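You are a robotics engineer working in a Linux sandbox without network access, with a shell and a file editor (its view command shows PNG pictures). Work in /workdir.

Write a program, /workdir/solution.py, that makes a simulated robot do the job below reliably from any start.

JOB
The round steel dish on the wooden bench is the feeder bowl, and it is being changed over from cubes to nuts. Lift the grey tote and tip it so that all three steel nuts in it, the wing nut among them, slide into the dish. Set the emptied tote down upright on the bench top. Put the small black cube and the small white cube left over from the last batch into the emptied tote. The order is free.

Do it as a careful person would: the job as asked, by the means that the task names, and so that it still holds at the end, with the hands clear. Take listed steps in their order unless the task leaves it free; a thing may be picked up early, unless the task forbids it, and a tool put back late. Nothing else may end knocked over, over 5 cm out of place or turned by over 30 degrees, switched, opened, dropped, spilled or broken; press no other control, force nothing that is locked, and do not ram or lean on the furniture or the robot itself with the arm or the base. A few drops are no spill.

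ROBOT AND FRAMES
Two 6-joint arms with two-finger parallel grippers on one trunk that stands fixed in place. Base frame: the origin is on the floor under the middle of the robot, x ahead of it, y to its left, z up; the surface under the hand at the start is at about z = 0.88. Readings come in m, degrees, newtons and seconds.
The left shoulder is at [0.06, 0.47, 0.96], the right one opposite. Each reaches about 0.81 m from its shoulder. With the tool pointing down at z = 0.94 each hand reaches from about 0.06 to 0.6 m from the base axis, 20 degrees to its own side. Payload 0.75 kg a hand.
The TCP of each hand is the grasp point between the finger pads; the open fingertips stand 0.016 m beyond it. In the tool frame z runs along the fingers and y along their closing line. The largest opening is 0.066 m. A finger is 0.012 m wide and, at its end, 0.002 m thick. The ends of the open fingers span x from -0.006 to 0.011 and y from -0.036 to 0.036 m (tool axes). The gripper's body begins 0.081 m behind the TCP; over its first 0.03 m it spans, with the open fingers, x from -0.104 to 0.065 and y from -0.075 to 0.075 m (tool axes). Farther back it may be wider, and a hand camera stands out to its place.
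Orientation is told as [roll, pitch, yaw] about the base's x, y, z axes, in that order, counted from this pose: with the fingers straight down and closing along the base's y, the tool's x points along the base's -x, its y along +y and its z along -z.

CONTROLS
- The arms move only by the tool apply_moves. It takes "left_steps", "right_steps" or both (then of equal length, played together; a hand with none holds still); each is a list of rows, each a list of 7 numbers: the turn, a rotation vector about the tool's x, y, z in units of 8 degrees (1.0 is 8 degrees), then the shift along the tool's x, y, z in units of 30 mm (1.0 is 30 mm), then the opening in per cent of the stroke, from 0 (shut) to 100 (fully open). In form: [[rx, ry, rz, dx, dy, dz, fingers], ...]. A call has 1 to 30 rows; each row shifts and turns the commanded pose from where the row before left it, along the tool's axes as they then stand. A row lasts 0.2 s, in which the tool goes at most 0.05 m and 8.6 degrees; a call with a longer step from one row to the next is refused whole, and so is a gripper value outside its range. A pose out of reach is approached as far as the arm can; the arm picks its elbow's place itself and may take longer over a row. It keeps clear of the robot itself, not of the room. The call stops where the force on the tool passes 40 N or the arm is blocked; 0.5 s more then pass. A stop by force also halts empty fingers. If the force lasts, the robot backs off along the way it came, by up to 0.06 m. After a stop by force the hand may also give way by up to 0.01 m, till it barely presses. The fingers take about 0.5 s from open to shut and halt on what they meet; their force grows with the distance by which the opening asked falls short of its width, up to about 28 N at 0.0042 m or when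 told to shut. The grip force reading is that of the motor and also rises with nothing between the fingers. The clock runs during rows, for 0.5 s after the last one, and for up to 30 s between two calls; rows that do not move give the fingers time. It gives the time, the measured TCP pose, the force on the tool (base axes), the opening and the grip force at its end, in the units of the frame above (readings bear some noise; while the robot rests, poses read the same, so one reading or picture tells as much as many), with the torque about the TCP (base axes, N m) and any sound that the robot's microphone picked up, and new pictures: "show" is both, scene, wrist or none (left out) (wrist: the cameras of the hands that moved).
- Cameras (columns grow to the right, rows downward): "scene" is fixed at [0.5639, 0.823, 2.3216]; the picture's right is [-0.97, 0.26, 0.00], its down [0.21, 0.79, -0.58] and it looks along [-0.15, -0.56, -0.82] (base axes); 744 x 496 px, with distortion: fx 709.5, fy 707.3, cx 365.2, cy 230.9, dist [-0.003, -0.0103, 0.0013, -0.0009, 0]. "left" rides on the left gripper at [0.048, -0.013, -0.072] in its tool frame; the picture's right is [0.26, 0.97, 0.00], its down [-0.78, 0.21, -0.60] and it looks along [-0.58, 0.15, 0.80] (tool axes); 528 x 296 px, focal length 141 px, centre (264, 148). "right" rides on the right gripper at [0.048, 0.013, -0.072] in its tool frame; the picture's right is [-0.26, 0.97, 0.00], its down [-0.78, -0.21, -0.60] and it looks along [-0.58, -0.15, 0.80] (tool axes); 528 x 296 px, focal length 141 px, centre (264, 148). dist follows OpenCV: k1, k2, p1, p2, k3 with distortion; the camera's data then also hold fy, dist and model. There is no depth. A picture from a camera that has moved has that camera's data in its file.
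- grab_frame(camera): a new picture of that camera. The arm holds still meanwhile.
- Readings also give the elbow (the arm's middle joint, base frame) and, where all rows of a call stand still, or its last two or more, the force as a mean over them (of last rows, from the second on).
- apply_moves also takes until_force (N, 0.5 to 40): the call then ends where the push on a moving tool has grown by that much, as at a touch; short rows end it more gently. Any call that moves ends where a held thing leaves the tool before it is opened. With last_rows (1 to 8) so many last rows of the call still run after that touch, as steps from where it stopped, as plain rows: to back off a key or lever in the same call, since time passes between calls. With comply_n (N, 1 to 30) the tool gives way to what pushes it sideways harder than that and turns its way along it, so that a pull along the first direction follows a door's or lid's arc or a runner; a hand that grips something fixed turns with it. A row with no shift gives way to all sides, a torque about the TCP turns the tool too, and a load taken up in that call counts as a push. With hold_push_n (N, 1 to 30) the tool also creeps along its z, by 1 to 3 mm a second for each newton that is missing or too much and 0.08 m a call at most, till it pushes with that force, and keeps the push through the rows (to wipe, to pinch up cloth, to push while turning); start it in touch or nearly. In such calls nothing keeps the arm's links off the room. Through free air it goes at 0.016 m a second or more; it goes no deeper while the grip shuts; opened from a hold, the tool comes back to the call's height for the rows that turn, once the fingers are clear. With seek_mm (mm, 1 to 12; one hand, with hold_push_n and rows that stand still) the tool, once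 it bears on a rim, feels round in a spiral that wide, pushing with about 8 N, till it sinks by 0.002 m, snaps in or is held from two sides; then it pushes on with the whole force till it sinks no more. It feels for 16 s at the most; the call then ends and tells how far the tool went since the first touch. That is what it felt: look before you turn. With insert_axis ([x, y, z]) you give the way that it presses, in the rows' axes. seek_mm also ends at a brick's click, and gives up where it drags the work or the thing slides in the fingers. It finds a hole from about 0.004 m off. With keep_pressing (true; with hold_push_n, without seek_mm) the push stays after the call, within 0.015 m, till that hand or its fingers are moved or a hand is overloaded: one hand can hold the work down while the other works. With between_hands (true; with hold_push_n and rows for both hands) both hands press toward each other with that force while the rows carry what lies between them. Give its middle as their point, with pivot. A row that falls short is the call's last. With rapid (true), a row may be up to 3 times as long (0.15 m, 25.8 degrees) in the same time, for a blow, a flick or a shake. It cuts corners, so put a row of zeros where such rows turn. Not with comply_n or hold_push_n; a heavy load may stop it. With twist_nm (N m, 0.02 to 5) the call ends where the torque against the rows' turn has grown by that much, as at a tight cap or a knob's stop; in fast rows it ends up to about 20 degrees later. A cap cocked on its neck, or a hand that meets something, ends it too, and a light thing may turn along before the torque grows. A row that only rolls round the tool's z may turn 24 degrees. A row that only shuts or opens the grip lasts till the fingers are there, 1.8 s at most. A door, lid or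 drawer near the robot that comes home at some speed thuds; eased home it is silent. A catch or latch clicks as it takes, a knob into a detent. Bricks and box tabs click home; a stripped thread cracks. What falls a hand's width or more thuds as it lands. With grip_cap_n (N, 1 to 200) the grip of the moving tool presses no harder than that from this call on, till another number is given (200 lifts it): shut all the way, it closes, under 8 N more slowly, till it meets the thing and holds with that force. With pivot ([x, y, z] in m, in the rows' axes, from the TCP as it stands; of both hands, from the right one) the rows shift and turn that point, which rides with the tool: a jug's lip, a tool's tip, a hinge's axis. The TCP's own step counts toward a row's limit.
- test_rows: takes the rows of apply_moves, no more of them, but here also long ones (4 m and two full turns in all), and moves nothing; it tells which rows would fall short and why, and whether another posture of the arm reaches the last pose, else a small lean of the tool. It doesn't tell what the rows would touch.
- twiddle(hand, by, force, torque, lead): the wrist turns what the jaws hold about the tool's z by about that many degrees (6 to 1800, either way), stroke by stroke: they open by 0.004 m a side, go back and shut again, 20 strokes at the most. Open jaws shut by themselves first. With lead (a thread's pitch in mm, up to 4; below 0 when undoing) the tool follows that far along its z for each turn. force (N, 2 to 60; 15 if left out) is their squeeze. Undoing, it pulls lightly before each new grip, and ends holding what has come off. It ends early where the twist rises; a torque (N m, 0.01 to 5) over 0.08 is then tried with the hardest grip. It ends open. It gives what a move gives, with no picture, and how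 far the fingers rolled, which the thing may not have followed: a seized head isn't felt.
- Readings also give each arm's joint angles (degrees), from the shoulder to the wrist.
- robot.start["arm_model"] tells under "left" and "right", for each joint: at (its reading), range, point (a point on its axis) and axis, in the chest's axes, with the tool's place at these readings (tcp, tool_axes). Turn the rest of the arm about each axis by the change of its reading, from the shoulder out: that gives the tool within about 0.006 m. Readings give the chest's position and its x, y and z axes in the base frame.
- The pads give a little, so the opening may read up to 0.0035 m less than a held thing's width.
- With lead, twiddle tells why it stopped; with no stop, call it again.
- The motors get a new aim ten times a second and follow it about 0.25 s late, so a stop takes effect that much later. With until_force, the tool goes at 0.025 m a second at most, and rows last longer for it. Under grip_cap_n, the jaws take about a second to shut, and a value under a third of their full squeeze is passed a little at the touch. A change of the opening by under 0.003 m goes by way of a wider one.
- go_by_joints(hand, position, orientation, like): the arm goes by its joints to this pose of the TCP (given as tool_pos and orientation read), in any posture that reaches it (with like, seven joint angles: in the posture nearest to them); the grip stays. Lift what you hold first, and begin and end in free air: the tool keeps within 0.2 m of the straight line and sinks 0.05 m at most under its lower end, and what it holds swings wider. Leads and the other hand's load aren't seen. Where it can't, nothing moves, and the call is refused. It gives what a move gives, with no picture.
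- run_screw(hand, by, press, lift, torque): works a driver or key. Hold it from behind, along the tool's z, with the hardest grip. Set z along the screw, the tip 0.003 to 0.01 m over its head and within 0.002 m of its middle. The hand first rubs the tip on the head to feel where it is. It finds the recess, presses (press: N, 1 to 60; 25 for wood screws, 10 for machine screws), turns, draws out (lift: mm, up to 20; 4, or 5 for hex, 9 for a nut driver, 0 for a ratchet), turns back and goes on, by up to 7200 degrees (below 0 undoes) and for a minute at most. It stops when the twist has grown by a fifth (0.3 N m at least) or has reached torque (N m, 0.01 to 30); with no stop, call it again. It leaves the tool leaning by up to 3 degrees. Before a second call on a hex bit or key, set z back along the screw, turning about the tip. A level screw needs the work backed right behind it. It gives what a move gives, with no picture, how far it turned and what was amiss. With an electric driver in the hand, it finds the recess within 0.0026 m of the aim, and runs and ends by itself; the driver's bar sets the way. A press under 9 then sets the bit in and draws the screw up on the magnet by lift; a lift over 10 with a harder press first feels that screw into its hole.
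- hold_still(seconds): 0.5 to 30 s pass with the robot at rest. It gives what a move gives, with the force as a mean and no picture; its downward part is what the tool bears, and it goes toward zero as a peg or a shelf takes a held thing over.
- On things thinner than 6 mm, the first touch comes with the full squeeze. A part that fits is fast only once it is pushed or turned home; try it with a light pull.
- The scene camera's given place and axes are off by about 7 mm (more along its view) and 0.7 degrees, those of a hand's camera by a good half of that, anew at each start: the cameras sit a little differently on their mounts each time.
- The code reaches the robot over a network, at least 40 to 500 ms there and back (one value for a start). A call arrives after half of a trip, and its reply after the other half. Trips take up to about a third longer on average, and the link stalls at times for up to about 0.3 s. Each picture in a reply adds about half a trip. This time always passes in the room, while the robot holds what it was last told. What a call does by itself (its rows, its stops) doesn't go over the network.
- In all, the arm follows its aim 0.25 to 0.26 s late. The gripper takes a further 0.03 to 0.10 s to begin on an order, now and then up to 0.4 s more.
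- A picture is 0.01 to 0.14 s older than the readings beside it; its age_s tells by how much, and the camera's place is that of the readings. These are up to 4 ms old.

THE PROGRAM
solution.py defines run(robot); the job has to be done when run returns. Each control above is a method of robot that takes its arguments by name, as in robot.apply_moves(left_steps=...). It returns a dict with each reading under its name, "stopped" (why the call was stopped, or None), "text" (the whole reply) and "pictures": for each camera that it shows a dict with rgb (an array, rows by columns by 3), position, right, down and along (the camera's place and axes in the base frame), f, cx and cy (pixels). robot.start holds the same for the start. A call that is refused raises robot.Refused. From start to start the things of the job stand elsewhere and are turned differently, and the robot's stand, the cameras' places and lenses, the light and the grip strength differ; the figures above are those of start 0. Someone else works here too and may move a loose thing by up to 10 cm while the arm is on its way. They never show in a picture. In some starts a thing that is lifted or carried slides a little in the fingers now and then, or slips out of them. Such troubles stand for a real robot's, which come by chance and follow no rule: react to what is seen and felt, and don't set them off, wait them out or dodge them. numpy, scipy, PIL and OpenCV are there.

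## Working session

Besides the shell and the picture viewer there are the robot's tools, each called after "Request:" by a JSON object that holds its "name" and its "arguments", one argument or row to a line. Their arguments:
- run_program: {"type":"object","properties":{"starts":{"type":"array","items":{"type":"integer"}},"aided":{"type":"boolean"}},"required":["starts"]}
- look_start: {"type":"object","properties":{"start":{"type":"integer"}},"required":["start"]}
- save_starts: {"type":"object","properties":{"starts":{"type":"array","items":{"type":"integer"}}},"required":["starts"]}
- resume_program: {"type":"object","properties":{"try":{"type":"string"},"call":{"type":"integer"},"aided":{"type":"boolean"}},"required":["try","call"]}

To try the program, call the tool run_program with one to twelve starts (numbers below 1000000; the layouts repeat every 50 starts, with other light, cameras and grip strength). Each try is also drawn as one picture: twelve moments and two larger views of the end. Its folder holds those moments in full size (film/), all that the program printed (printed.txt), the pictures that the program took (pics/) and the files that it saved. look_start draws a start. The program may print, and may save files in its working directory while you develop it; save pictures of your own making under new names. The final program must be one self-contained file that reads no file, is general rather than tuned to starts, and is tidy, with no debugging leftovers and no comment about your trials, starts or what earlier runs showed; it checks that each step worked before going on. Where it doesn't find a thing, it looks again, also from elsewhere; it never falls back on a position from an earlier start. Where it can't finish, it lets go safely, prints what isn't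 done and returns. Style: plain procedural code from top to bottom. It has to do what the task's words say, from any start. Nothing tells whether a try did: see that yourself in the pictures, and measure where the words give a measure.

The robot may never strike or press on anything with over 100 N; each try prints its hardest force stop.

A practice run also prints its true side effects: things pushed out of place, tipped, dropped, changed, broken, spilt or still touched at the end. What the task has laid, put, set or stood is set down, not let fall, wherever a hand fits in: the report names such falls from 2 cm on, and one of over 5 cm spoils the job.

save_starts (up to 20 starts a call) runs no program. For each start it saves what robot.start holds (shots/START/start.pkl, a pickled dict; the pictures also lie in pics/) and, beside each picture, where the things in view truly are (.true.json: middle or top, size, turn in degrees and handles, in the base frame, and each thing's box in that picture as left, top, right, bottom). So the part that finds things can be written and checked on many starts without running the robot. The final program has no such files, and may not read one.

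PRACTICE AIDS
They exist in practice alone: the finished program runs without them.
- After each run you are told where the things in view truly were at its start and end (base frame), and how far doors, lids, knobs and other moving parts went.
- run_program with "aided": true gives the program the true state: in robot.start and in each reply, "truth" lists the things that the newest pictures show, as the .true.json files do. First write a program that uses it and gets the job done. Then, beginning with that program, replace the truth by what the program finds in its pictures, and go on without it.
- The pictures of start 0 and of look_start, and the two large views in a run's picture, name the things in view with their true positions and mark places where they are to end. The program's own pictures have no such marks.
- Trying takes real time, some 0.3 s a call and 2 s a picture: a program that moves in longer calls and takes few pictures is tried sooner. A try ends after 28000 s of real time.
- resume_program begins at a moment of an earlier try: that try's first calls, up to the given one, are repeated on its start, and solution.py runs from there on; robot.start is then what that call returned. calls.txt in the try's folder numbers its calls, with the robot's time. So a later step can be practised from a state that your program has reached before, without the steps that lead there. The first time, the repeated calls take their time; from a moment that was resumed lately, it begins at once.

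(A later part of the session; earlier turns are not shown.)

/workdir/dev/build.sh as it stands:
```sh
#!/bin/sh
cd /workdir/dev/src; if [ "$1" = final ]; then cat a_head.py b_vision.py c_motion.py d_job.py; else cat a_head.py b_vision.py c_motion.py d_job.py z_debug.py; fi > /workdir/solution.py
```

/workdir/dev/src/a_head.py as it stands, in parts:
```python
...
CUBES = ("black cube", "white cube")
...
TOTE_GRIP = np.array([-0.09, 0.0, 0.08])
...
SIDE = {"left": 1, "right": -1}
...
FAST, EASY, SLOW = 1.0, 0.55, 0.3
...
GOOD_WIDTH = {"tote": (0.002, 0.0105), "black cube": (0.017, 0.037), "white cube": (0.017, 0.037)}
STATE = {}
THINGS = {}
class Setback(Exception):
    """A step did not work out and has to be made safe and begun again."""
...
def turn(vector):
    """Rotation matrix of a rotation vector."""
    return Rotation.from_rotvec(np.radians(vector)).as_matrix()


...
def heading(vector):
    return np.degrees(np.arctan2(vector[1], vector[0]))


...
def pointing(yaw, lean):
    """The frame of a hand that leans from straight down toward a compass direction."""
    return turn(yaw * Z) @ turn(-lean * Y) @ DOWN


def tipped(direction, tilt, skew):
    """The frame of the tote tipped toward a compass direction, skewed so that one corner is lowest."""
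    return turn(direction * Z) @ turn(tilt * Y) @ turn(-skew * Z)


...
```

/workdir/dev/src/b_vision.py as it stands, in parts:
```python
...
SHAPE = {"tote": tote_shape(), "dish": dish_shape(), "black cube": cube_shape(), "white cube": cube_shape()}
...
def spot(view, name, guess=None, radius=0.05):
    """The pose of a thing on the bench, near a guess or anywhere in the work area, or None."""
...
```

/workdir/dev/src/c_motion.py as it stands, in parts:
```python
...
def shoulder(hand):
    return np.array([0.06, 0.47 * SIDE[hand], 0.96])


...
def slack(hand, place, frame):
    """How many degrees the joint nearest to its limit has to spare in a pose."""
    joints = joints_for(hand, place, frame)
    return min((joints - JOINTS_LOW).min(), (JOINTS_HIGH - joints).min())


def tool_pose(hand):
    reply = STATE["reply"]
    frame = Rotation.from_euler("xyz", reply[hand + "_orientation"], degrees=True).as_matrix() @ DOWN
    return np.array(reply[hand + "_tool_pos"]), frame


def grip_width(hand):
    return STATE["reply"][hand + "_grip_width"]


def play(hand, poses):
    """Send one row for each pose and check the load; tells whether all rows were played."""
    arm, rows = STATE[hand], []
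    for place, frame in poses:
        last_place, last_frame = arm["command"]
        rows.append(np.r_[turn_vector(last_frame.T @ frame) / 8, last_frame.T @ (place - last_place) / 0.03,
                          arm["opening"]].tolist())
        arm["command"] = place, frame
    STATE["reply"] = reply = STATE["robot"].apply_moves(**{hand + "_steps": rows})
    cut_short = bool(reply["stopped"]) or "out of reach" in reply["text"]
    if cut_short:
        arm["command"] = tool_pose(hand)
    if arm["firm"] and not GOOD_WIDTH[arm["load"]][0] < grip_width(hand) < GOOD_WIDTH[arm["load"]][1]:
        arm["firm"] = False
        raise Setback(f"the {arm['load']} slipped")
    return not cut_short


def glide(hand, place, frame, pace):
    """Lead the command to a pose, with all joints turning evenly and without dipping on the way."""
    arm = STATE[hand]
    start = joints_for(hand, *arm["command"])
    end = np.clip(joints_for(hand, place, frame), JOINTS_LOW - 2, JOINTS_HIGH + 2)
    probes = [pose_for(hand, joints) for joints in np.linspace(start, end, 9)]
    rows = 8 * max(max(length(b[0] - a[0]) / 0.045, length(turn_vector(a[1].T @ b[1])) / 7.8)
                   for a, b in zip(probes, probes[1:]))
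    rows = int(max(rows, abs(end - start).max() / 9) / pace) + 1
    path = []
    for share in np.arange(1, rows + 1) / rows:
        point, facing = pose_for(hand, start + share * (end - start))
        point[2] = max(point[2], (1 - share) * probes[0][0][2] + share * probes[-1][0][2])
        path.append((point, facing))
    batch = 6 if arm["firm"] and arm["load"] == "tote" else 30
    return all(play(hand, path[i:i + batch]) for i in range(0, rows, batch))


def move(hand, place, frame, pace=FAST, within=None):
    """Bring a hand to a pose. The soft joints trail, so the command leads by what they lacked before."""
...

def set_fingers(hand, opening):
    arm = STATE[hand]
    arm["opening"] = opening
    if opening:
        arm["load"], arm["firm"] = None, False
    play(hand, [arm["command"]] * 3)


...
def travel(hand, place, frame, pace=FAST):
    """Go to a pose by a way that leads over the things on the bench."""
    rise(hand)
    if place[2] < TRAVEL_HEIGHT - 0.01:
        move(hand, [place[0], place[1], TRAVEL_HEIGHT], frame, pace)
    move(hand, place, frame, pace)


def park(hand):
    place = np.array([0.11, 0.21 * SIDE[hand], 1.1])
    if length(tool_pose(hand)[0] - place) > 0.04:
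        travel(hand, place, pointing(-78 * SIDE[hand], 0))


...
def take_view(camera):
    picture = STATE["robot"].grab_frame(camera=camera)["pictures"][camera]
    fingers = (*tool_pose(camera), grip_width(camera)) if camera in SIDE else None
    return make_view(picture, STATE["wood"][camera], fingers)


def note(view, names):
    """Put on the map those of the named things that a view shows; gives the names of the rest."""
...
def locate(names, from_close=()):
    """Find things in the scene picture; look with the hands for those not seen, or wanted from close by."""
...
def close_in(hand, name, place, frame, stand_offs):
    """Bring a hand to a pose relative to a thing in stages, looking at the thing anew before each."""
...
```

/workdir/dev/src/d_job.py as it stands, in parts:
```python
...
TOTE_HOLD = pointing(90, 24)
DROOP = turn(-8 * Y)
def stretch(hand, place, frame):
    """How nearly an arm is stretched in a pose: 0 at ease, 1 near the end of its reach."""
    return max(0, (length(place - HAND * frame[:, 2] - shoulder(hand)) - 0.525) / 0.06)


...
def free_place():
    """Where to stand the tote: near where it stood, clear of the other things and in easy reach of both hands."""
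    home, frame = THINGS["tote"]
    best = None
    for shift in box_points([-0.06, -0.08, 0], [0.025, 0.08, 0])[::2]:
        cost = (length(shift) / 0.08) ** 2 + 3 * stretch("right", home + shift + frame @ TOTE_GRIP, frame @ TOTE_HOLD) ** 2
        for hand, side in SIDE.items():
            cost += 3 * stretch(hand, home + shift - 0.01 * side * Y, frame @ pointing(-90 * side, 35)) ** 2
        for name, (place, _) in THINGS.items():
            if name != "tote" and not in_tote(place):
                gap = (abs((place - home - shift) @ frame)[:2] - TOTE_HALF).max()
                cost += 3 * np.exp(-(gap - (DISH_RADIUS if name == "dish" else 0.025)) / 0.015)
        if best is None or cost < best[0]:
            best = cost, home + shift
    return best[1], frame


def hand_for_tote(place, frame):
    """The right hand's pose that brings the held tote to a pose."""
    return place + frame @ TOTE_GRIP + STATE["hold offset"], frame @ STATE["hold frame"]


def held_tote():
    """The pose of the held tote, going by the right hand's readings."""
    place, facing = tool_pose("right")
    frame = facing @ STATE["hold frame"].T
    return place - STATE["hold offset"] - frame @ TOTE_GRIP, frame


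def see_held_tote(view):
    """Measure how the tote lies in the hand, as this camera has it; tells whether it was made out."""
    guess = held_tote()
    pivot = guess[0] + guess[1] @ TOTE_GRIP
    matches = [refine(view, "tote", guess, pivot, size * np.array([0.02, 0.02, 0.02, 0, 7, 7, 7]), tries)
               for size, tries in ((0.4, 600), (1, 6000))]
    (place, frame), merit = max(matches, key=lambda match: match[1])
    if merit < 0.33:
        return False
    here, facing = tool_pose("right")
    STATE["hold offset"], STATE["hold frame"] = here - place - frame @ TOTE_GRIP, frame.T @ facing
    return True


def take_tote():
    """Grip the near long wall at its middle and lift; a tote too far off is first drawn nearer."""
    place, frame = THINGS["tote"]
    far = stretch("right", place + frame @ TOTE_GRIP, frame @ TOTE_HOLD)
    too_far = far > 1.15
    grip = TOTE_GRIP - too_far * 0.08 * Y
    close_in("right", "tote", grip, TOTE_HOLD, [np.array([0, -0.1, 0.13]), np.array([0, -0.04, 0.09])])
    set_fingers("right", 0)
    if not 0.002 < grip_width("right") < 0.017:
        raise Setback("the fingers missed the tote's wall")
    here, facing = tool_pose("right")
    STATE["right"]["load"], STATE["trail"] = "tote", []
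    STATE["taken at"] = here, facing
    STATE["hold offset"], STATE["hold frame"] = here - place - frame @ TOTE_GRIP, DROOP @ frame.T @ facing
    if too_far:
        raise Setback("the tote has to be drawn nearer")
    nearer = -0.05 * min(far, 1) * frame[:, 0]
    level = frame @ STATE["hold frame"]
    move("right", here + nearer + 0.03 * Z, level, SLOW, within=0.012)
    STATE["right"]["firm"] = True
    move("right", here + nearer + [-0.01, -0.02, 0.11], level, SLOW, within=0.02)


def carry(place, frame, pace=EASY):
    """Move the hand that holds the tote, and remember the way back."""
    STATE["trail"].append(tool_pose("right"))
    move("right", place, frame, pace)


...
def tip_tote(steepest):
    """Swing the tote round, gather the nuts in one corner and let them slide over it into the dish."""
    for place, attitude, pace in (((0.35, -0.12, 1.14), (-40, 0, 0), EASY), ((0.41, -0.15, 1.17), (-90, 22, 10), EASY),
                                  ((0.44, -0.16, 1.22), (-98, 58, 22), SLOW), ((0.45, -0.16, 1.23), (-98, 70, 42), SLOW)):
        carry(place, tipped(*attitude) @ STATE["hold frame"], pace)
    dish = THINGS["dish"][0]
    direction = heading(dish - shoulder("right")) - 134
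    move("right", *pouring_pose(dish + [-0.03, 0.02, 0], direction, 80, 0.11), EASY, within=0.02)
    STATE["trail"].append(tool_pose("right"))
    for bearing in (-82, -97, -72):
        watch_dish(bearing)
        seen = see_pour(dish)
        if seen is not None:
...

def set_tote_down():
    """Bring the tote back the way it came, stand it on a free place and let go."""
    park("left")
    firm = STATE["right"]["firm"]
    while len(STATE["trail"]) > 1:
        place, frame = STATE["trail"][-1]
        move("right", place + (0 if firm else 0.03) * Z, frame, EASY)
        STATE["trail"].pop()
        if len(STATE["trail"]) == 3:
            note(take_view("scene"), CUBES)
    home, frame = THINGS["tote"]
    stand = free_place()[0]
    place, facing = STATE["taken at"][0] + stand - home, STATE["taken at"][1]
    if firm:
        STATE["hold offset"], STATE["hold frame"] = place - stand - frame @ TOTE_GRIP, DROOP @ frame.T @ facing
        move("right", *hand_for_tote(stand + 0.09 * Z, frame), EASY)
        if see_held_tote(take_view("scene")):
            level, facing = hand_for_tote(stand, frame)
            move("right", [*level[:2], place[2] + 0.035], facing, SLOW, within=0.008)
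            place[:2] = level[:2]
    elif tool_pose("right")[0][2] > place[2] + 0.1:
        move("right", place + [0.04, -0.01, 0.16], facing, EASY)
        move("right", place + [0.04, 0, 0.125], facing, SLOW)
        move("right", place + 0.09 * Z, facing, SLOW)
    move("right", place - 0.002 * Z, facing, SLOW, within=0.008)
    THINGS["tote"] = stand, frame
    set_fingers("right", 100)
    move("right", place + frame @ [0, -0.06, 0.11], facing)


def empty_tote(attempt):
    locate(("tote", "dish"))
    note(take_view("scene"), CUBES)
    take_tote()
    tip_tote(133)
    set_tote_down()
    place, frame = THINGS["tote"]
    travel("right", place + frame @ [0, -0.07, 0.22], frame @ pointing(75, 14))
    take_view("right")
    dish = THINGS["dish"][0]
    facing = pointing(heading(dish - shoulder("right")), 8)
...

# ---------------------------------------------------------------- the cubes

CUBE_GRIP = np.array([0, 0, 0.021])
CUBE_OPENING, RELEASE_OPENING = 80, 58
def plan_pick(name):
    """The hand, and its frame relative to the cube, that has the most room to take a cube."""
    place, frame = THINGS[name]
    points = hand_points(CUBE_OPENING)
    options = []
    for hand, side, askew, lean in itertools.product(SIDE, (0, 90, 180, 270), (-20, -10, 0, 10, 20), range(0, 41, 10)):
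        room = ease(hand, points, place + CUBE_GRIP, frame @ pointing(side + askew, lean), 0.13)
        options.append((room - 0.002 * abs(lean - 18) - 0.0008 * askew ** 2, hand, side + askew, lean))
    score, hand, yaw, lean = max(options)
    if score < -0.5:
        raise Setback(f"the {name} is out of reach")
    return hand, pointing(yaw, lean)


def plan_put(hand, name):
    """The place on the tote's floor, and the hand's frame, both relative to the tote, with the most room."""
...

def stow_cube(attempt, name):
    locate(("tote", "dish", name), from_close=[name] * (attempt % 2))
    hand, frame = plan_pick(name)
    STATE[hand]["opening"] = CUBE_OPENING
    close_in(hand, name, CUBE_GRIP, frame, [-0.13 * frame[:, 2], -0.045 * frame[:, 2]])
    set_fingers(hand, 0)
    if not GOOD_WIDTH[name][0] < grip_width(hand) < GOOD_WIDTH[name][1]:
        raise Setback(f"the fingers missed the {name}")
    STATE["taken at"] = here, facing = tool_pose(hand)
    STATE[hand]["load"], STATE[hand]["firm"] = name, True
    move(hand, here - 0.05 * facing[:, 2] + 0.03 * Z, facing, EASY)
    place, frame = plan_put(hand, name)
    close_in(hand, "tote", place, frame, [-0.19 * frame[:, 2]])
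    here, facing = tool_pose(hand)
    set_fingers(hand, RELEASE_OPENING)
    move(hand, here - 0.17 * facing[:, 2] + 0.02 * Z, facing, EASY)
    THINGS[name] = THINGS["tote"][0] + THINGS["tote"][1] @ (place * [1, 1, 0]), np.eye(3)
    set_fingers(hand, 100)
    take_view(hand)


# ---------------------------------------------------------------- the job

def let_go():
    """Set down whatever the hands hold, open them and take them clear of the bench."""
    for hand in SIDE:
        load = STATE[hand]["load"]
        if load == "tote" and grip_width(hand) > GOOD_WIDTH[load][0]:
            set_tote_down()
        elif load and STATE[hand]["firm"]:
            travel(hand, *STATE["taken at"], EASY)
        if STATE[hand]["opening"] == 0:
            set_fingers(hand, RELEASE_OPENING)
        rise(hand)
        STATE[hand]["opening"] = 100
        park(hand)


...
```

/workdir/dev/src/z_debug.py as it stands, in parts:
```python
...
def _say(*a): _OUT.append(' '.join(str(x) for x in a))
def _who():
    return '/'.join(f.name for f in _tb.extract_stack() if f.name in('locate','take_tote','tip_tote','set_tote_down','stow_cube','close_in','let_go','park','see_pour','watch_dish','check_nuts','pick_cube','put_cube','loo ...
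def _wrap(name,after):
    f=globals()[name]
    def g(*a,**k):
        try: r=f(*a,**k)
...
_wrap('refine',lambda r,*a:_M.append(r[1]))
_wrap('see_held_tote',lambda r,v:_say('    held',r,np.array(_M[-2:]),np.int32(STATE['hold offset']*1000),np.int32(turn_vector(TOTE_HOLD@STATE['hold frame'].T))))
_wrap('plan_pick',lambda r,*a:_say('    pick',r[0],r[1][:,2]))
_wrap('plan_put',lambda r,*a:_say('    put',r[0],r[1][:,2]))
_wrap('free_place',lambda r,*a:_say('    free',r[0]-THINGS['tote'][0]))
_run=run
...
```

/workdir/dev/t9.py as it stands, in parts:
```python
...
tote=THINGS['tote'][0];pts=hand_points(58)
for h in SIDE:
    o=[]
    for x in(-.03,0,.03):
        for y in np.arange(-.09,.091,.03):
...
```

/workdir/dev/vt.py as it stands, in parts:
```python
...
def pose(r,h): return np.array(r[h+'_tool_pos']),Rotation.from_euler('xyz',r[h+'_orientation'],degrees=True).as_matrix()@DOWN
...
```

```bash
cd /workdir/dev; python3 - <<'E'
p='src/c_motion.py';s=open(p).read()
s=s.replace('''def play(hand, poses):''','''def holds(hand):
    """Whether the fingers squeeze their load, and at the width that it should have."""
    low, high = GOOD_WIDTH[STATE[hand]["load"]]
    return low < grip_width(hand) < high and STATE["reply"][hand + "_grasp_force"] > 8


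def play(hand, poses):''')
s=s.replace('''    if arm["firm"] and not GOOD_WIDTH[arm["load"]][0] < grip_width(hand) < GOOD_WIDTH[arm["load"]][1]:
''','''    if arm["firm"] and not holds(hand):
''')
s=s.replace('''    batch = 6 if arm["firm"] and arm["load"] == "tote" else 30''','''    batch = 6 if arm["firm"] else 30''')
s=s.replace('''def set_fingers(hand, opening):''','''def lower(hand, place, frame):
    """Let a load down toward a place in small steps, until the hand stays behind because the load bears."""
    arm = STATE[hand]
    point, facing = np.r_[(place + arm["lead"])[:2], arm["command"][0][2]], turn(arm["twist"]) @ frame
    arm["firm"] = False
    while tool_pose(hand)[0][2] - point[2] < 0.016:
        point = point - 0.007 * Z
        if point[2] < place[2] - 0.06:
            raise Setback(f"the {arm['load']} found no footing")
        glide(hand, point, facing, SLOW)
    glide(hand, point + 0.014 * Z, facing, SLOW)


def set_fingers(hand, opening):''')
open(p,'w').write(s)

p='src/d_job.py';s=open(p).read()
s=s.replace('''    home, frame = THINGS["tote"]
    best = None''','''    home, frame = STATE["tote's home"]
    best = None''')
old=s[s.index('def take_tote():'):s.index('def carry(')]
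new='''def take_tote():
    """Grip the near long wall at its middle and lift; a tote too far off is first drawn nearer."""
    STATE.setdefault("tote's home", THINGS["tote"])
    place, frame = THINGS["tote"]
    far = stretch("right", place + frame @ TOTE_GRIP, frame @ TOTE_HOLD)
    grip = TOTE_GRIP - 0.08 * Y if far > 1.15 else TOTE_GRIP
    close_in("right", "tote", grip, TOTE_HOLD, [np.array([0, -0.1, 0.13]), np.array([0, -0.04, 0.09])])
    set_fingers("right", 0)
    if not 0.002 < grip_width("right") < 0.017:
        raise Setback("the fingers missed the tote's wall")
    note(take_view("scene"), SHAPE)
    place, frame = THINGS["tote"]
    here, facing = tool_pose("right")
    STATE["right"]["load"], STATE["trail"] = "tote", []
    STATE["first hold"] = STATE["hold"] = here - place - frame @ TOTE_GRIP, DROOP @ frame.T @ facing
    if far > 1.15:
        raise Setback("the tote has to be drawn nearer")
    nearer = -0.05 * min(far, 1) * frame[:, 0]
    level = frame @ STATE["hold"][1]
    move("right", here + nearer + 0.03 * Z, level, SLOW, within=0.012)
    if not holds("right"):
        raise Setback("the tote slipped")
    STATE["right"]["firm"] = True
    move("right", here + nearer + [-0.01, -0.02, 0.11], level, SLOW, within=0.02)


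'''
s=s.replace(old,new)
old=s[s.index('def hand_for_tote('):s.index('def see_held_tote(')]
new='''def hand_for_tote(place, frame):
    """The right hand's pose that brings the held tote to a pose."""
    offset, hand_frame = STATE["hold"]
    return place + frame @ TOTE_GRIP + offset, frame @ hand_frame


def held_tote():
    """The pose of the held tote, going by the right hand's readings."""
    offset, hand_frame = STATE["hold"]
    place, facing = tool_pose("right")
    frame = facing @ hand_frame.T
    return place - offset - frame @ TOTE_GRIP, frame


'''
s=s.replace(old,new)
s=s.replace('''STATE["hold offset"], STATE["hold frame"] = here - place - frame @ TOTE_GRIP, frame.T @ facing''','''STATE["hold"] = here - place - frame @ TOTE_GRIP, frame.T @ facing''')
s=s.replace('tipped(*attitude) @ STATE["hold frame"]','tipped(*attitude) @ STATE["hold"][1]')
old=s[s.index('def set_tote_down():'):s.index('# ---------------------------------------------------------------- the cubes')]
new='''def set_tote_down():
    """Bring the tote back the way it came, stand it on a free place and let go."""
    park("left")
    firm = STATE["right"]["firm"]
    while len(STATE["trail"]) > 1:
        place, frame = STATE["trail"][-1]
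        move("right", place + (0 if firm else 0.03) * Z, frame, EASY)
        STATE["trail"].pop()
        if len(STATE["trail"]) == 3:
            note(take_view("scene"), ("dish", *CUBES))
    stand, frame = free_place()
    STATE["hold"] = STATE["first hold"]
    place, facing = hand_for_tote(stand, frame)
    if firm:
        move("right", place + 0.09 * Z, facing, EASY)
        if see_held_tote(take_view("scene")):
            level, facing = hand_for_tote(stand, frame)
            place[:2] = level[:2]
        move("right", place + 0.03 * Z, facing, SLOW, within=0.008)
    else:
        # A tote that has slid hangs askew from its flange, so its far side lands first.
        facing = frame @ DROOP.T @ frame.T @ facing
        for offset in ([0.04, -0.01, 0.16], [0.04, 0, 0.125], [0, 0, 0.09], [0, 0, 0.05]):
            if tool_pose("right")[0][2] > place[2] + offset[2]:
                move("right", place + offset, facing, SLOW)
    lower("right", place, facing)
    THINGS["tote"] = stand, frame
    set_fingers("right", 100)
    move("right", place + frame @ [0, -0.06, 0.11], facing)


def look_into_tote(hand):
    """A picture of the tote's floor from a hand over its own end of the tote, and the tote's pose in it."""
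    place, frame = THINGS["tote"]
    side = SIDE[hand]
    poses = [(place + frame @ [0, side * back, 0.175], frame @ pointing(-80 * side, lean))
             for back, lean in ((0.06, 14), (0.09, 20), (0.13, 28))]
    travel(hand, *max(poses, key=lambda pose: min(slack(hand, *pose), 12)))
    view = take_view(hand)
    seen = spot(view, "tote", THINGS["tote"], 0.06)
    if not seen:
        raise Setback("the tote is not standing where it should")
    return view, seen


def empty_tote(attempt):
    locate(("tote", "dish"))
    take_tote()
    tip_tote(133)
    set_tote_down()
    look_into_tote("right")
    dish = THINGS["dish"][0]
    facing = pointing(heading(dish - shoulder("right")), 0)
    travel("right", dish + [0, 0, 0.01] - facing @ [0.01, 0, 0.1], facing)
    take_view("right")


'''
s=s.replace(old,new)
old=s[s.index('def stow_cube('):s.index('# ---------------------------------------------------------------- the job')]
new='''def stow_cube(attempt, name):
    locate(("tote", "dish", name), from_close=[name] * (attempt % 2))
    hand, frame = plan_pick(name)
    STATE[hand]["opening"] = CUBE_OPENING
    close_in(hand, name, CUBE_GRIP, frame, [-0.13 * frame[:, 2], -0.045 * frame[:, 2]])
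    set_fingers(hand, 0)
    STATE[hand]["load"] = name
    if not holds(hand):
        raise Setback(f"the fingers missed the {name}")
    STATE["taken at"] = here, facing = tool_pose(hand)
    STATE[hand]["firm"] = True
    move(hand, here + 0.05 * Z, facing, SLOW)
    place, frame = plan_put(hand, name)
    close_in(hand, "tote", place + 0.012 * Z, frame, [-0.18 * frame[:, 2], -0.11 * frame[:, 2]])
    here, facing = tool_pose(hand)
    lower(hand, here - 0.012 * Z, facing)
    set_fingers(hand, RELEASE_OPENING)
    move(hand, here - 0.16 * facing[:, 2] + 0.02 * Z, facing, EASY)
    THINGS[name] = THINGS["tote"][0] + THINGS["tote"][1] @ (place * [1, 1, 0]), np.eye(3)
    STATE[hand]["opening"] = 100
    look_into_tote(hand)


'''
s=s.replace(old,new)
s=s.replace('''        elif load and STATE[hand]["firm"]:
''','''        elif load and holds(hand):
''')
s=s.replace("0.002 * abs(lean - 18)","0.003 * abs(lean - 24)")
open(p,'w').write(s)
p='src/z_debug.py';s=open(p).read()
s=s.replace("STATE['hold offset']","STATE['hold'][0]").replace("STATE['hold frame']","STATE['hold'][1]").replace("'look_into'","'look_into_tote','lower'")
s=s.replace("_wrap('free_place'","_wrap('lower',lambda r,h,p,R:_say('    lowered',h,np.int32((tool_pose(h)[0]-p)*1000)))\n_wrap('free_place'")
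s=s.replace("""            d={x:y""","""            for h in SIDE:
                if STATE[h]['load'] and r.get(h+'_grasp_force',99)<16: _say('!!',r.get('t'),_who(),'weak grip',h,r[h+'_grasp_force'],r[h+'_grip_width'],r[h+'_tool_pos'])
            d={x:y""")
open(p,'w').write(s)
E
./build.sh
```

```text
(no output)
```

Request:
{"name": "run_program", "arguments": {
  "starts": [0,1,7,47],
  "aided": true
}}

```text
start 0: the program ran to its end; ended at 588 s after 382 calls; force stops 0; side effects: none; picture: runs/009_start0/film.png
truly, at the start (base frame, m): grey tote middle [0.42, 0.0, 0.94], turned -90.0 degrees; steel parts dish middle [0.489, -0.269, 0.901], turned 57.0 degrees; nut middle [0.42, 0.0, 0.888], turned -90.0 degrees; wing nut middle [0.45, -0.025, 0.894], turned -90.0 degrees; nut middle [0.42, -0.05, 0.888], turned -90.0 degrees; side bench top top [0.538, -0.12, 0.88], turned -90.0 degrees; cube middle [0.241, -0.209, 0.892], turned -69.0 degrees; cube middle [0.48, 0.2, 0.892], turned -118.0 degrees; pen middle [0.318, 0.744, 0.961], turned -93.0 degrees; pen middle [0.318, 0.786, 0.961], turned -88.0 degrees; cube middle [0.226, 0.746, 0.897], turned -89.0 degrees; spray bottle trigger middle [0.682, 0.352, 1.105], turned to -0.0 degrees (shut 0.0, open 20.0); worn pen middle [0.318, 0.828, 0.961], turned -96.0 degrees; lid middle [0.7, -0.32, 1.09], turned -90.0 degrees; microfibre cloth middle [0.433, -0.463, 0.883], its own corners [[0.286, -0.33, 0.883], [0.297, -0.59, 0.883], [0.563, -0.586, 0.883], [0.552, -0.327, 0.886]], 100% lying open; cube middle [0.226, 0.788, 0.897], turned -91.0 degrees
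truly, at the end (base frame, m): grey tote middle [0.422, -0.008, 0.94], turned -90.0 degrees; steel parts dish middle [0.489, -0.269, 0.901], turned 57.0 degrees; nut middle [0.499, -0.237, 0.902], turned 157.0 degrees; wing nut middle [0.469, -0.241, 0.904], turned 60.0 degrees; nut middle [0.491, -0.257, 0.898], turned -51.0 degrees; side bench top top [0.538, -0.12, 0.88], turned -90.0 degrees; cube middle [0.252, -0.178, 0.892], turned -79.0 degrees; cube middle [0.49, 0.194, 0.892], turned -90.0 degrees
truly, parts that move: spray bottle trigger turns from 0 (shut) to 20 (open) degrees: -0 at the start, -0 to -0 on the way, -0 at the end; second socket switch turns from -7 (shut) to 7 (open) degrees: 7 at the start, 7 to 7 on the way, 7 at the end; right side bench drawer slides from 0 (shut) to 385 (open) mm: 0 at the start, 0 to 0 on the way, 0 at the end; left side bench drawer slides from 0 (shut) to 385 (open) mm: 0 at the start, 0 to 0 on the way, 0 at the end; socket switch turns from -7 (shut) to 7 (open) degrees: -7 at the start, -7 to -7 on the way, -7 at the end
Setback: the tote is not where it was.
Setback: the tote is not where it was.
Setback: the tote is not where it was.
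Setback: the tote is not where it was.
Setback: the tote is not where it was.
Setback: the tote is not where it was.
Setback: the tote is not where it was.
Setback: the tote is not where it was.
Setback: the tote is not where it was.
Setback: the tote is not where it was.

start 1: the program ran to its end; ended at 431 s after 286 calls; force stops 4, the hardest at 41 N; side effects: none; picture: runs/009_start1/film.png
truly, at the start (base frame, m): grey tote middle [0.42, 0.0, 0.94], turned -90.0 degrees; steel parts dish middle [0.496, -0.293, 0.901], turned 79.0 degrees; nut middle [0.42, 0.0, 0.888], turned -90.0 degrees; wing nut middle [0.45, -0.025, 0.894], turned -90.0 degrees; nut middle [0.42, -0.05, 0.888], turned -90.0 degrees; side bench top top [0.538, -0.12, 0.88], turned -90.0 degrees; cube middle [0.296, -0.273, 0.892], turned -173.0 degrees; cube middle [0.403, 0.182, 0.892], turned -97.0 degrees; pen middle [0.318, 0.744, 0.961], turned -93.0 degrees; pen middle [0.318, 0.786, 0.961], turned -88.0 degrees; cube middle [0.226, 0.746, 0.897], turned -89.0 degrees; spray bottle trigger middle [0.682, 0.352, 1.105], turned to -0.0 degrees (shut 0.0, open 20.0); worn pen middle [0.318, 0.828, 0.961], turned -96.0 degrees; microfibre cloth middle [0.433, -0.463, 0.883], its own corners [[0.286, -0.33, 0.883], [0.297, -0.59, 0.883], [0.563, -0.586, 0.883], [0.552, -0.327, 0.886]], 100% lying open; cube middle [0.226, 0.788, 0.897], turned -91.0 degrees; lid middle [0.7, -0.32, 1.09], turned -90.0 degrees
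truly, at the end (base frame, m): grey tote middle [0.406, -0.021, 0.94], turned -88.0 degrees; steel parts dish middle [0.496, -0.293, 0.901], turned 79.0 degrees; nut middle [0.541, -0.32, 0.898], turned -146.0 degrees; wing nut middle [0.513, -0.325, 0.899], turned -165.0 degrees; nut middle [0.46, -0.324, 0.898], turned -71.0 degrees; side bench top top [0.538, -0.12, 0.88], turned -90.0 degrees; cube middle [0.414, -0.012, 0.896], turned -178.0 degrees; cube middle [0.387, 0.185, 0.892], turned -108.0 degrees
truly, parts that move: spray bottle trigger turns from 0 (shut) to 20 (open) degrees: -0 at the start, -0 to -0 on the way, -0 at the end; second socket switch turns from -7 (shut) to 7 (open) degrees: 7 at the start, 7 to 7 on the way, 7 at the end; socket switch turns from -7 (shut) to 7 (open) degrees: -7 at the start, -7 to -7 on the way, -7 at the end
Setback: the tote is not where it was.
Setback: the fingers missed the white cube.
Setback: the tote is not where it was.
Setback: the fingers missed the white cube.
Setback: the tote is not where it was.
Setback: the fingers missed the white cube.

start 7: the program ran to its end; ended at 590 s after 457 calls; force stops 1, the hardest at 40 N; side effects: none; picture: runs/009_start7/film.png
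truly, at the start (base frame, m): grey tote middle [0.42, 0.0, 0.94], turned -90.0 degrees; steel parts dish middle [0.515, -0.284, 0.901], turned 52.0 degrees; nut middle [0.42, 0.0, 0.888], turned -90.0 degrees; wing nut middle [0.45, -0.025, 0.894], turned -90.0 degrees; nut middle [0.42, -0.05, 0.888], turned -90.0 degrees; side bench top top [0.538, -0.12, 0.88], turned -90.0 degrees; cube middle [0.279, -0.297, 0.892], turned -84.0 degrees; cube middle [0.531, 0.179, 0.892], turned 156.0 degrees; pen middle [0.318, 0.744, 0.961], turned -93.0 degrees; pen middle [0.318, 0.786, 0.961], turned -88.0 degrees; cube middle [0.226, 0.746, 0.897], turned -89.0 degrees; spray bottle trigger middle [0.682, 0.352, 1.105], turned to -0.0 degrees (shut 0.0, open 20.0); worn pen middle [0.318, 0.828, 0.961], turned -96.0 degrees; microfibre cloth middle [0.433, -0.463, 0.883], its own corners [[0.286, -0.33, 0.883], [0.297, -0.59, 0.883], [0.563, -0.586, 0.883], [0.552, -0.327, 0.886]], 100% lying open; cube middle [0.226, 0.788, 0.897], turned -91.0 degrees; lid middle [0.7, -0.32, 1.09], turned -90.0 degrees
truly, at the end (base frame, m): grey tote middle [0.37, 0.012, 0.94], turned -90.0 degrees; steel parts dish middle [0.515, -0.284, 0.901], turned 52.0 degrees; nut middle [0.525, -0.266, 0.898], turned -19.0 degrees; wing nut middle [0.532, -0.291, 0.899], turned -127.0 degrees; nut middle [0.499, -0.329, 0.902], turned -108.0 degrees; side bench top top [0.538, -0.12, 0.88], turned -90.0 degrees; cube middle [0.279, -0.297, 0.892], turned -84.0 degrees; cube middle [0.531, 0.179, 0.892], turned 156.0 degrees
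truly, parts that move: spray bottle trigger turns from 0 (shut) to 20 (open) degrees: -0 at the start, -0 to -0 on the way, -0 at the end; second socket switch turns from -7 (shut) to 7 (open) degrees: 7 at the start, 7 to 7 on the way, 7 at the end; socket switch turns from -7 (shut) to 7 (open) degrees: -7 at the start, -7 to -7 on the way, -7 at the end
Setback: the right hand can't reach [ 0.54 -0.27  1.07].
Setback: the right hand can't reach [ 0.53 -0.27  1.07].
Setback: the tote slipped.
Setback: the right hand can't reach [ 0.54 -0.27  1.07].
Setback: the right hand can't reach [ 0.54 -0.27  1.07].

start 47: the program ran to its end; ended at 861 s after 618 calls; force stops 0; side effects: none; picture: runs/009_start47/film.png
truly, at the start (base frame, m): grey tote middle [0.42, 0.05, 0.94], turned -90.0 degrees; steel parts dish middle [0.567, -0.193, 0.901], turned 88.0 degrees; nut middle [0.42, 0.05, 0.888], turned -90.0 degrees; wing nut middle [0.45, 0.025, 0.894], turned -90.0 degrees; nut middle [0.42, 0.0, 0.888], turned -90.0 degrees; side bench top top [0.538, -0.07, 0.88], turned -90.0 degrees; cube middle [0.271, -0.166, 0.892], turned -59.0 degrees; cube middle [0.432, 0.268, 0.892], turned -125.0 degrees
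truly, at the end (base frame, m): grey tote middle [0.359, 0.056, 0.94], turned -90.0 degrees; steel parts dish middle [0.567, -0.193, 0.901], turned 88.0 degrees; nut middle [0.583, -0.231, 0.902], turned -176.0 degrees; wing nut middle [0.522, -0.22, 0.904], turned 134.0 degrees; nut middle [0.559, -0.243, 0.898], turned -168.0 degrees; side bench top top [0.538, -0.07, 0.88], turned -90.0 degrees; cube middle [0.271, -0.166, 0.892], turned -59.0 degrees; cube middle [0.432, 0.268, 0.892], turned -125.0 degrees; microfibre cloth middle [0.433, -0.413, 0.883], its own corners [[0.286, -0.28, 0.883], [0.297, -0.54, 0.883], [0.563, -0.536, 0.883], [0.552, -0.277, 0.886]], 100% lying open
truly, parts that move: second socket switch turns from -7 (shut) to 7 (open) degrees: 7 at the start, 7 to 7 on the way, 7 at the end; socket switch turns from -7 (shut) to 7 (open) degrees: -7 at the start, -7 to -7 on the way, -7 at the end; spray bottle trigger turns from 0 (shut) to 20 (open) degrees: -0 at the start, -0 to -0 on the way, -0 at the end
Setback: the tote won't stay over the dish.
Setback: the right hand can't reach [ 0.57 -0.18  1.07].
Setback: the right hand can't reach [ 0.57 -0.18  1.07].
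Setback: the right hand can't reach [ 0.57 -0.18  1.07].
Setback: the right hand can't reach [ 0.57 -0.18  1.07].
```

```bash
cd /workdir; grep -n '!!' runs/009_start{1,7}/out.txt | cut -c1-190; awk '/free/{f=1} f' runs/009_start1/out.txt | head -90 | cut -c1-170
```

```text
runs/009_start1/out.txt:129:!! 279.9 stow_cube stopped in row 1 (left hand): the force on the tool passed its limit at 41 N (the readings are from after the stop); the commanded pose is now 
runs/009_start1/out.txt:165:!! 350.9 stow_cube/close_in stopped in row 1 (left hand): the force on the tool passed its limit at 40 N (the readings are from after the stop); the commanded pos
runs/009_start1/out.txt:167:!! 353.6 stow_cube stopped in row 1 (left hand): the force on the tool passed its limit at 40 N (the readings are from after the stop); the commanded pose is now 
runs/009_start1/out.txt:204:!! 424.6 stow_cube stopped in row 1 (left hand): the force on the tool passed its limit at 40 N (the readings are from after the stop); the commanded pose is now 
runs/009_start7/out.txt:71:!!SETBACK in move the right hand can't reach [ 0.54 -0.27  1.07]
runs/009_start7/out.txt:138:!!SETBACK in move the right hand can't reach [ 0.53 -0.27  1.07]
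runs/009_start7/out.txt:153:!!SETBACK in move the tote slipped
runs/009_start7/out.txt:155:!! 289.9 let_go/set_tote_down stopped in row 19 (right hand): the force on the tool passed its limit at 40 N (the readings are from after the stop); the commanded
runs/009_start7/out.txt:237:!!SETBACK in move the right hand can't reach [ 0.54 -0.27  1.07]
runs/009_start7/out.txt:331:!!SETBACK in move the right hand can't reach [ 0.54 -0.27  1.07]
    free [-0.027 -0.023  0.   ]
152.6 set_tote_down r [ 0.299 -0.015  1.066] err [ 0 -2 13] lead [0 2 0] F 1 w 0.0047 q [ 61  12  76   3  64 -28]
    held True [0.589 0.59 ] [-6 29 18] [9 6 4]
156.6 set_tote_down r [ 0.301 -0.004  0.995] err [0 1 2] lead [1 1 3] F 2 w 0.0047 q [ 62  22  72   0  68 -23]
    lowered right [ 0  1 -2]
168.9 set_tote_down r [ 0.301 -0.064  1.062] err [  0   1 -11] lead [ 0 -1 15] F 7 w 0.0658 q [ 59  12  74   0  78 -27]
170.3 look_into_tote r [ 0.395 -0.098  1.076] err [-2 -2  6] lead [ 2  2 -2] F 22 w 0.0658 q [ 44  21  58   7  88 -34]
171.4 look_into_tote r [ 0.399 -0.095  1.06 ] err [1 0 5] lead [ 0  1 -7] F 6 w 0.0658 q [ 44  21  60   8  85 -35]
    search tote wrist 0.68 [ 0.396 -0.014  0.888] [ 1  0 -3]
174.6  r [ 0.509 -0.293  1.076] err [-1  0  5] lead [ 1  0 -1] F 25 w 0.0658 q [ 21  27  46   0 105   0]
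176.0  r [ 0.512 -0.293  0.979] err [  1   0 -11] lead [-1  0 15] F 25 w 0.0658 q [21 28 65  0 88  0]
181.3 let_go/park r [ 0.112 -0.207  1.103] err [1 2 2] lead [-1 -2  1] F 14 w 0.0658 q [ 79 -16  99   0  98   1]
    search tote scene 0.70 [ 0.401 -0.035  0.872] [ 0 -1  0]
    search dish scene 0.77 [ 0.501 -0.297  0.886] [-1  0 -3]
    search black cube scene 0.72 [ 0.304 -0.278  0.879] [0 0 3]
    pick right [ 0.     0.5   -0.866]
186.0 stow_cube/close_in r [ 0.308 -0.343  1.071] err [0 0 1] lead [0 0 2] F 14 w 0.0529 q [  6 -18 112  30  86 -89]
187.2 stow_cube/close_in r [ 0.306 -0.344  1.018] err [-1 -1  4] lead [ 0  1 -2] F 7 w 0.0529 q [  5 -18 122  31  76 -95]
    search black cube wrist 0.61 [ 0.301 -0.266  0.875] [0 0 3]
190.3 stow_cube/close_in r [ 0.303 -0.286  0.936] err [0 0 0] lead [-1  0 -5] F 7 w 0.0529 q [ 19 -10 131  35  55 -94]
    search black cube wrist 0.56 [ 0.297 -0.269  0.879] [0 1 5]
192.1 stow_cube/close_in r [ 0.299 -0.268  0.902] err [0 0 1] lead [-1  0 -7] F 7 w 0.0529 q [ 22  -3 132  38  50 -97]
195.2 stow_cube r [ 0.293 -0.268  0.936] err [ -5   0 -14] lead [3 1 7] F 9 w 0.024 q [ 22  -7 128  34  58 -90]
    put [0.    0.05  0.025] [ 0.     0.574 -0.819]
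198.6 stow_cube/close_in r [ 0.398 -0.093  1.07 ] err [-1 -4  5] lead [ 1  4 -1] F 15 w 0.024 q [ 37  13  77  28  68 -57]
    search tote wrist 0.52 [ 0.435 -0.01   0.847] [ 0  5 -4]
202.2 stow_cube/close_in r [ 0.45  -0.023  0.977] err [0 0 0] lead [ 3  1 -2] F 23 w 0.024 q [ 39  34  62  31  64 -52]
    search tote wrist 0.47 [0.372 0.039 0.888] [  0   0 -15]
209.7 let_go r [ 0.301 -0.266  1.071] err [2 1 1] lead [-2 -1  2] F 13 w 0.024 q [ 22 -14 108  29  81 -76]
212.8 let_go r [ 0.3   -0.266  0.912] err [ 1  1 11] lead [-1 -1 -7] F 6 w 0.024 q [ 22  -4 131  38  51 -97]
218.8 let_go/park r [ 0.111 -0.209  1.097] err [ 0  0 -2] lead [0 0 6] F 7 w 0.066 q [ 79 -16 100   0  97   0]
    search tote scene 0.72 [ 0.409 -0.035  0.873] [ 0 -1  1]
    search dish scene 0.75 [ 0.501 -0.296  0.887] [0 0 3]
222.4 stow_cube/locate r [ 0.26  -0.288  1.138] err [ 0  2 -2] lead [ 0 -2  6] F 8 w 0.066 q [ 45 -18  94  -4  98  33]
    search tote wrist 0.47 [ 0.428 -0.012  0.891] [ 4 -6  0]
    search black cube wrist 0.82 [ 0.295 -0.288  0.889] [0 2 8]
226.1 stow_cube/locate/park r [ 0.11  -0.212  1.109] err [ 0 -1  8] lead [ 0  1 -4] F 6 w 0.066 q [ 79 -18  99   0  97   1]
    pick right [ 0.     0.5   -0.866]
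229.2 stow_cube/close_in r [ 0.304 -0.352  1.079] err [0 0 8] lead [ 0  0 -4] F 5 w 0.0532 q [  4 -18 111  30  90 -95]
230.3 stow_cube/close_in r [ 0.305 -0.353  1.024] err [ 0  0 10] lead [ 0  0 -6] F 5 w 0.0532 q [   3  -17  120   30   80 -101]
    search black cube wrist 0.59 [ 0.306 -0.264  0.872] [0 0 6]
233.6 stow_cube/close_in r [ 0.308 -0.284  0.933] err [0 0 0] lead [ 0  0 -5] F 7 w 0.0532 q [ 18  -7 129  35  56 -97]
    search black cube wrist 0.52 [ 0.299 -0.269  0.879] [0 2 8]
235.3 stow_cube/close_in r [ 0.302 -0.268  0.901] err [0 0 0] lead [-1  0 -6] F 7 w 0.0532 q [ 22  -2 130  37  52 -98]
238.4 stow_cube r [ 0.296 -0.268  0.936] err [ -4   0 -13] lead [3 0 7] F 9 w 0.0239 q [ 22  -5 126  33  60 -92]
    put [ 0.    -0.01   0.025] [ 0.     0.342 -0.94 ]
242.2 stow_cube/close_in r [ 0.409 -0.11   1.093] err [-1 -4  6] lead [ 1  4 -2] F 22 w 0.0239 q [ 39  20  57  15  89 -50]
    search tote wrist 0.66 [ 0.407 -0.016  0.888] [ 0 -1 -1]
245.2 stow_cube/close_in r [ 0.398 -0.067  1.024] err [ 0  0 -2] lead [-1  1 -5] F 6 w 0.0239 q [ 45  22  68  13  73 -45]
    search tote wrist 0.40 [0.409 0.007 0.884] [1 1 0]
248.8 stow_cube/close_in r [ 0.41  -0.004  0.92 ] err [0 1 0] lead [ 0  2 -2] F 15 w 0.0239 q [ 48  38  61  15  65 -45]
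    lowered right [ 1  2 -1]
258.2 stow_cube r [ 0.414 -0.057  1.072] err [  2   4 -17] lead [-2 -4 21] F 7 w 0.0378 q [ 43  33  41  15  93 -42]
259.3 stow_cube/look_into_tote r [ 0.412 -0.094  1.077] err [0 0 7] lead [-2 -5 14] F 27 w 0.0659 q [ 43  25  52   8  90 -37]
260.3 stow_cube/look_into_tote r [ 0.411 -0.096  1.054] err [ 0 -1  0] lead [-2 -3 15] F 27 w 0.0659 q [ 43  23  58   8  86 -37]
    search tote wrist 0.67 [ 0.409 -0.013  0.889] [ 1  0 -1]
263.7 let_go/park r [ 0.111 -0.206  1.102] err [1 3 2] lead [-1 -3  1] F 10 w 0.0659 q [ 79 -16  99   0  97   1]
    search tote scene 0.75 [ 0.413 -0.034  0.872] [0 0 1]
    search dish scene 0.71 [ 0.501 -0.296  0.888] [0 0 3]
    search white cube scene 0.73 [0.411 0.173 0.88 ] [ 0  0 -8]
    pick left [-0.    -0.643 -0.766]
268.4 stow_cube/close_in l [0.418 0.256 1.072] err [-4  0  2] lead [4 0 1] F 13 w 0.0531 q [ 13   5  89  39  83 -89]
269.6 stow_cube/close_in l [0.423 0.255 1.009] err [0 0 8] lead [ 0  0 -4] F 5 w 0.0531 q [ 13   8  98  41  74 -97]
    search white cube wrist 0.76 [0.4   0.172 0.872] [ -2   0 -11]
273.0 stow_cube/close_in l [0.404 0.206 0.924] err [0 0 0] lead [-1 -2 -3] F 7 w 0.0531 q [  19   15  107   49   60 -108]
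    search white cube wrist 0.64 [0.4   0.174 0.875] [-1 -2 -6]
278.9 stow_cube/close_in l [0.401 0.178 0.898] err [2 2 3] lead [-13 -14 -12] F 37 w 0.0538 q [  25   16  110   52   49 -107]
!! 279.9 stow_cube stopped in row 1 (left hand): the force on the tool passed its limit at 41 N (the readings are from after the stop); the commanded pose is now the mea
285.8 let_go/park l [0.111 0.206 1.098] err [ 0 -3 -2] lead [0 3 6] F 15 w 0.0657 q [ 79 -16 100   0  96   1]
    search tote scene 0.74 [ 0.413 -0.034  0.873] [0 0 1]
    search dish scene 0.71 [ 0.501 -0.299  0.885] [ 0  0 -3]
289.7 stow_cube/locate l [0.259 0.289 1.136] err [-1 -1 -4] lead [1 1 8] F 8 w 0.0657 q [ 46 -19  95  -5  98  35]
    search tote wrist 0.63 [ 0.415 -0.047  0.847] [4 0 2]
    search white cube wrist 0.36 [ 0.341 -0.11   0.871] [1 0 9]
292.3 stow_cube/locate l [0.384 0.274 1.146] err [-6  4  5] lead [ 6 -4 -1] F 15 w 0.0657 q [36 -8 85 -9 82 25]
    search tote wrist 0.82 [ 0.402 -0.03   0.877] [ 0 -1  0]
    search white cube wrist 0.73 [0.407 0.164 0.871] [ -8  -2 -10]
296.2 stow_cube/locate/park l [0.113 0.206 1.097] err [ 3 -4 -3] lead [-3  4  7] F 15 w 0.0657 q [ 79 -16 100  -1  96   2]
    pick left [ 0.112 -0.633 -0.766]
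299.1 stow_cube/close_in l [0.403 0.25  1.076] err [-4  2  6] lead [ 4 -2 -2] F 15 w 0.0528 q [ 15   0  96  39  76 -82]
300.3 stow_cube/close_in l [0.408 0.249 1.013] err [ 0  1 12] lead [ 0 -1 -8] F 6 w 0.0528 q [ 14   2 105  42  66 -91]
    search white cube wrist 0.76 [0.395 0.173 0.873] [-1 -2 -8]
303.5 stow_cube/close_in l [0.388 0.205 0.927] err [0 0 0] lead [-4 -2 -7] F 5 w 0.0528 q [  22    7  117   54   46 -102]
    search white cube wrist 0.69 [0.394 0.173 0.875] [-1 -1 -8]
309.2 stow_cube/close_in l [0.397 0.175 0.898] err [3 0 3] lead [-15 -10 -12] F 19 w 0.0531 q [  26   14  114   56   43 -102]
312.6 stow_cube l [0.381 0.167 0.922] err [-14  -5 -26] lead [ 0 -5 14] F 10 w 0.0241 q [ 28  12 111  49  49 -91]
    put [ 0.    -0.06   0.025] [ 0.    -0.574 -0.819]
315.9 stow_cube/close_in l [0.411 0.016 1.069] err [0 6 4] lead [ 0 -6  0] F 22 w 0.0241 q [ 44  26  57  24  70 -46]
    search tote wrist 0.62 [ 0.405 -0.057  0.88 ] [ 0 -1  0]
319.3 stow_cube/close_in l [ 0.404 -0.053  1.006] err [ 1 -1  0] lead [-4 -5  0] F 10 w 0.0241 q [ 50  37  51  23  62 -45]
```

```bash
cd /workdir; awk '/watch_dish/{f=1} f' runs/009_start47/out.txt | head -50 | cut -c1-150
```

```text
49.2 tip_tote/watch_dish l [0.511 0.172 1.078] err [-4  1  8] lead [ 4 -1 -4] F 10 w 0.0657 q [  14   18   88   79   64 -101]
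50.0 tip_tote/watch_dish l [0.518 0.171 1.054] err [2 0 3] lead [ 2 -1 -7] F 6 w 0.0657 q [  14   21   89   80   63 -105]
    held True [0.503 0.505] [-1  2 -8] [4 6 2]
    search dish wrist 0.65 [ 0.569 -0.206  0.892] [-1  1 -6]
55.1 tip_tote r [ 0.535 -0.097  1.206] err [2 0 1] lead [-13  -4  34] F 29 w 0.0058 q [30 14 67 41 38 63]
    held True [0.465 0.466] [ 4 -4 -7] [3 5 3]
    search dish wrist 0.62 [ 0.575 -0.227  0.888] [-2  0 -1]
57.0 tip_tote r [ 0.547 -0.123  1.202] err [0 0 0] lead [-12  -4  34] F 29 w 0.0058 q [27 13 69 42 38 62]
    held True [0.493 0.493] [ 2 -6 -6] [5 4 3]
    search dish wrist 0.56 [ 0.576 -0.226  0.888] [-2  0 -3]
63.0 tip_tote r [ 0.533 -0.165  1.183] err [-1 -1  3] lead [-10  -2  30] F 24 w 0.0058 q [21  6 91 87 34 20]
    held True [0.469 0.468] [ 2 -5 -8] [5 4 3]
    search dish wrist 0.64 [ 0.57  -0.219  0.89 ] [-1  0  3]
69.1 tip_tote r [ 0.517 -0.185  1.171] err [0 0 2] lead [-10  -1  28] F 22 w 0.0058 q [ 18   3 102 108  40   0]
    held True [0.477 0.476] [ 2 -1 -7] [6 6 2]
    search dish wrist 0.59 [ 0.572 -0.217  0.89 ] [-1  1 -8]
72.7 tip_tote r [ 0.508 -0.206  1.162] err [-2  0  4] lead [-8 -1 23] F 17 w 0.0058 q [ 15   3 107 116  50  -8]
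    held True [0.442 0.443] [ 3 -1 -8] [6 6 3]
    search dish wrist 0.56 [ 0.572 -0.236  0.886] [-1  0  5]
78.4 tip_tote r [ 0.501 -0.229  1.154] err [-2 -1  1] lead [1 0 5] F 8 w 0.0058 q [ 12   4 113 124  59 -15]
    held True [0.399 0.4  ] [ 2 -3 -8] [7 6 2]
    search dish wrist 0.55 [ 0.57  -0.207  0.891] [ 0  1 -3]
81.9 tip_tote r [ 0.497 -0.25   1.146] err [0 1 0] lead [0 0 4] F 2 w 0.0058 q [  9   6 117 129  68 -19]
    held True [0.42 0.42] [ 2 -3 -9] [5 6 1]
    search dish wrist 0.49 [ 0.573 -0.238  0.885] [-1  0  0]
86.3 tip_tote r [ 0.499 -0.268  1.133] err [ 1  0 -5] lead [-7  0 24] F 18 w 0.0058 q [  7   5 120 131  68 -22]
    held True [0.418 0.417] [ 2 -4 -9] [6 6 2]
    search dish wrist 0.56 [ 0.571 -0.217  0.89 ] [-1  0 -2]
88.4 tip_tote r [ 0.494 -0.252  1.145] err [-2 -1  0] lead [-5  1 24] F 14 w 0.0058 q [  9   5 118 130  68 -20]
    held True [0.395 0.395] [  2  -6 -10] [4 5 1]
    search dish wrist 0.49 [ 0.567 -0.258  0.879] [-1  1  1]
99.6 tip_tote r [ 0.542 -0.159  1.191] err [ 0 -3  2] lead [ 0  3 11] F 25 w 0.0058 q [23  8 78 48 37 54]
    held True [0.473 0.473] [ 0 -1 -6] [6 5 3]
    search dish wrist 0.52 [ 0.57  -0.258  0.881] [-3  0 -1]
106.6 tip_tote r [ 0.53  -0.187  1.173] err [1 0 1] lead [-9  0 26] F 21 w 0.0058 q [19  4 95 88 34 18]
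    held True [0.466 0.465] [ 1  0 -7] [5 6 3]
    search dish wrist 0.53 [ 0.569 -0.298  0.872] [-2  3 -5]
108.5 tip_tote r [ 0.536 -0.224  1.162] err [ 0 -1  0] lead [-10   0  26] F 21 w 0.0058 q [14  2 99 88 35 17]
    held True [0.479 0.478] [ 2  1 -8] [6 6 3]
    search dish wrist 0.58 [ 0.571 -0.26   0.882] [-2  0 -4]
114.4 tip_tote r [ 0.549 -0.152  1.196] err [ 0 -4  2] lead [ 0  4 11] F 26 w 0.0058 q [23 11 73 46 40 58]
    held True [0.467 0.467] [ 0  0 -7] [6 5 3]
    search dish wrist 0.52 [ 0.584 -0.241  0.885] [-2  0  8]
116.1 tip_tote r [ 0.554 -0.13   1.196] err [-1  0 -2] lead [ 0  3 13] F 24 w 0.0058 q [25 14 69 48 39 57]
    held True [0.468 0.444] [ 2  0 -8] [4 7 3]
    search dish wrist 0.52 [ 0.57  -0.266  0.879] [-2  2  2]
119.1 tip_tote r [ 0.55  -0.156  1.193] err [1 0 1] lead [-9 -3 31] F 27 w 0.0058 q [24 10 75 44 38 60]
    held True [0.481 0.482] [-1  0 -5] [7 5 3]
    search dish wrist 0.54 [ 0.574 -0.257  0.882] [-3  0 -1]
125.2 tip_tote r [ 0.531 -0.187  1.177] err [ 0 -2  3] lead [-10   0  27] F 22 w 0.0058 q [18  4 94 88 36 18]
```

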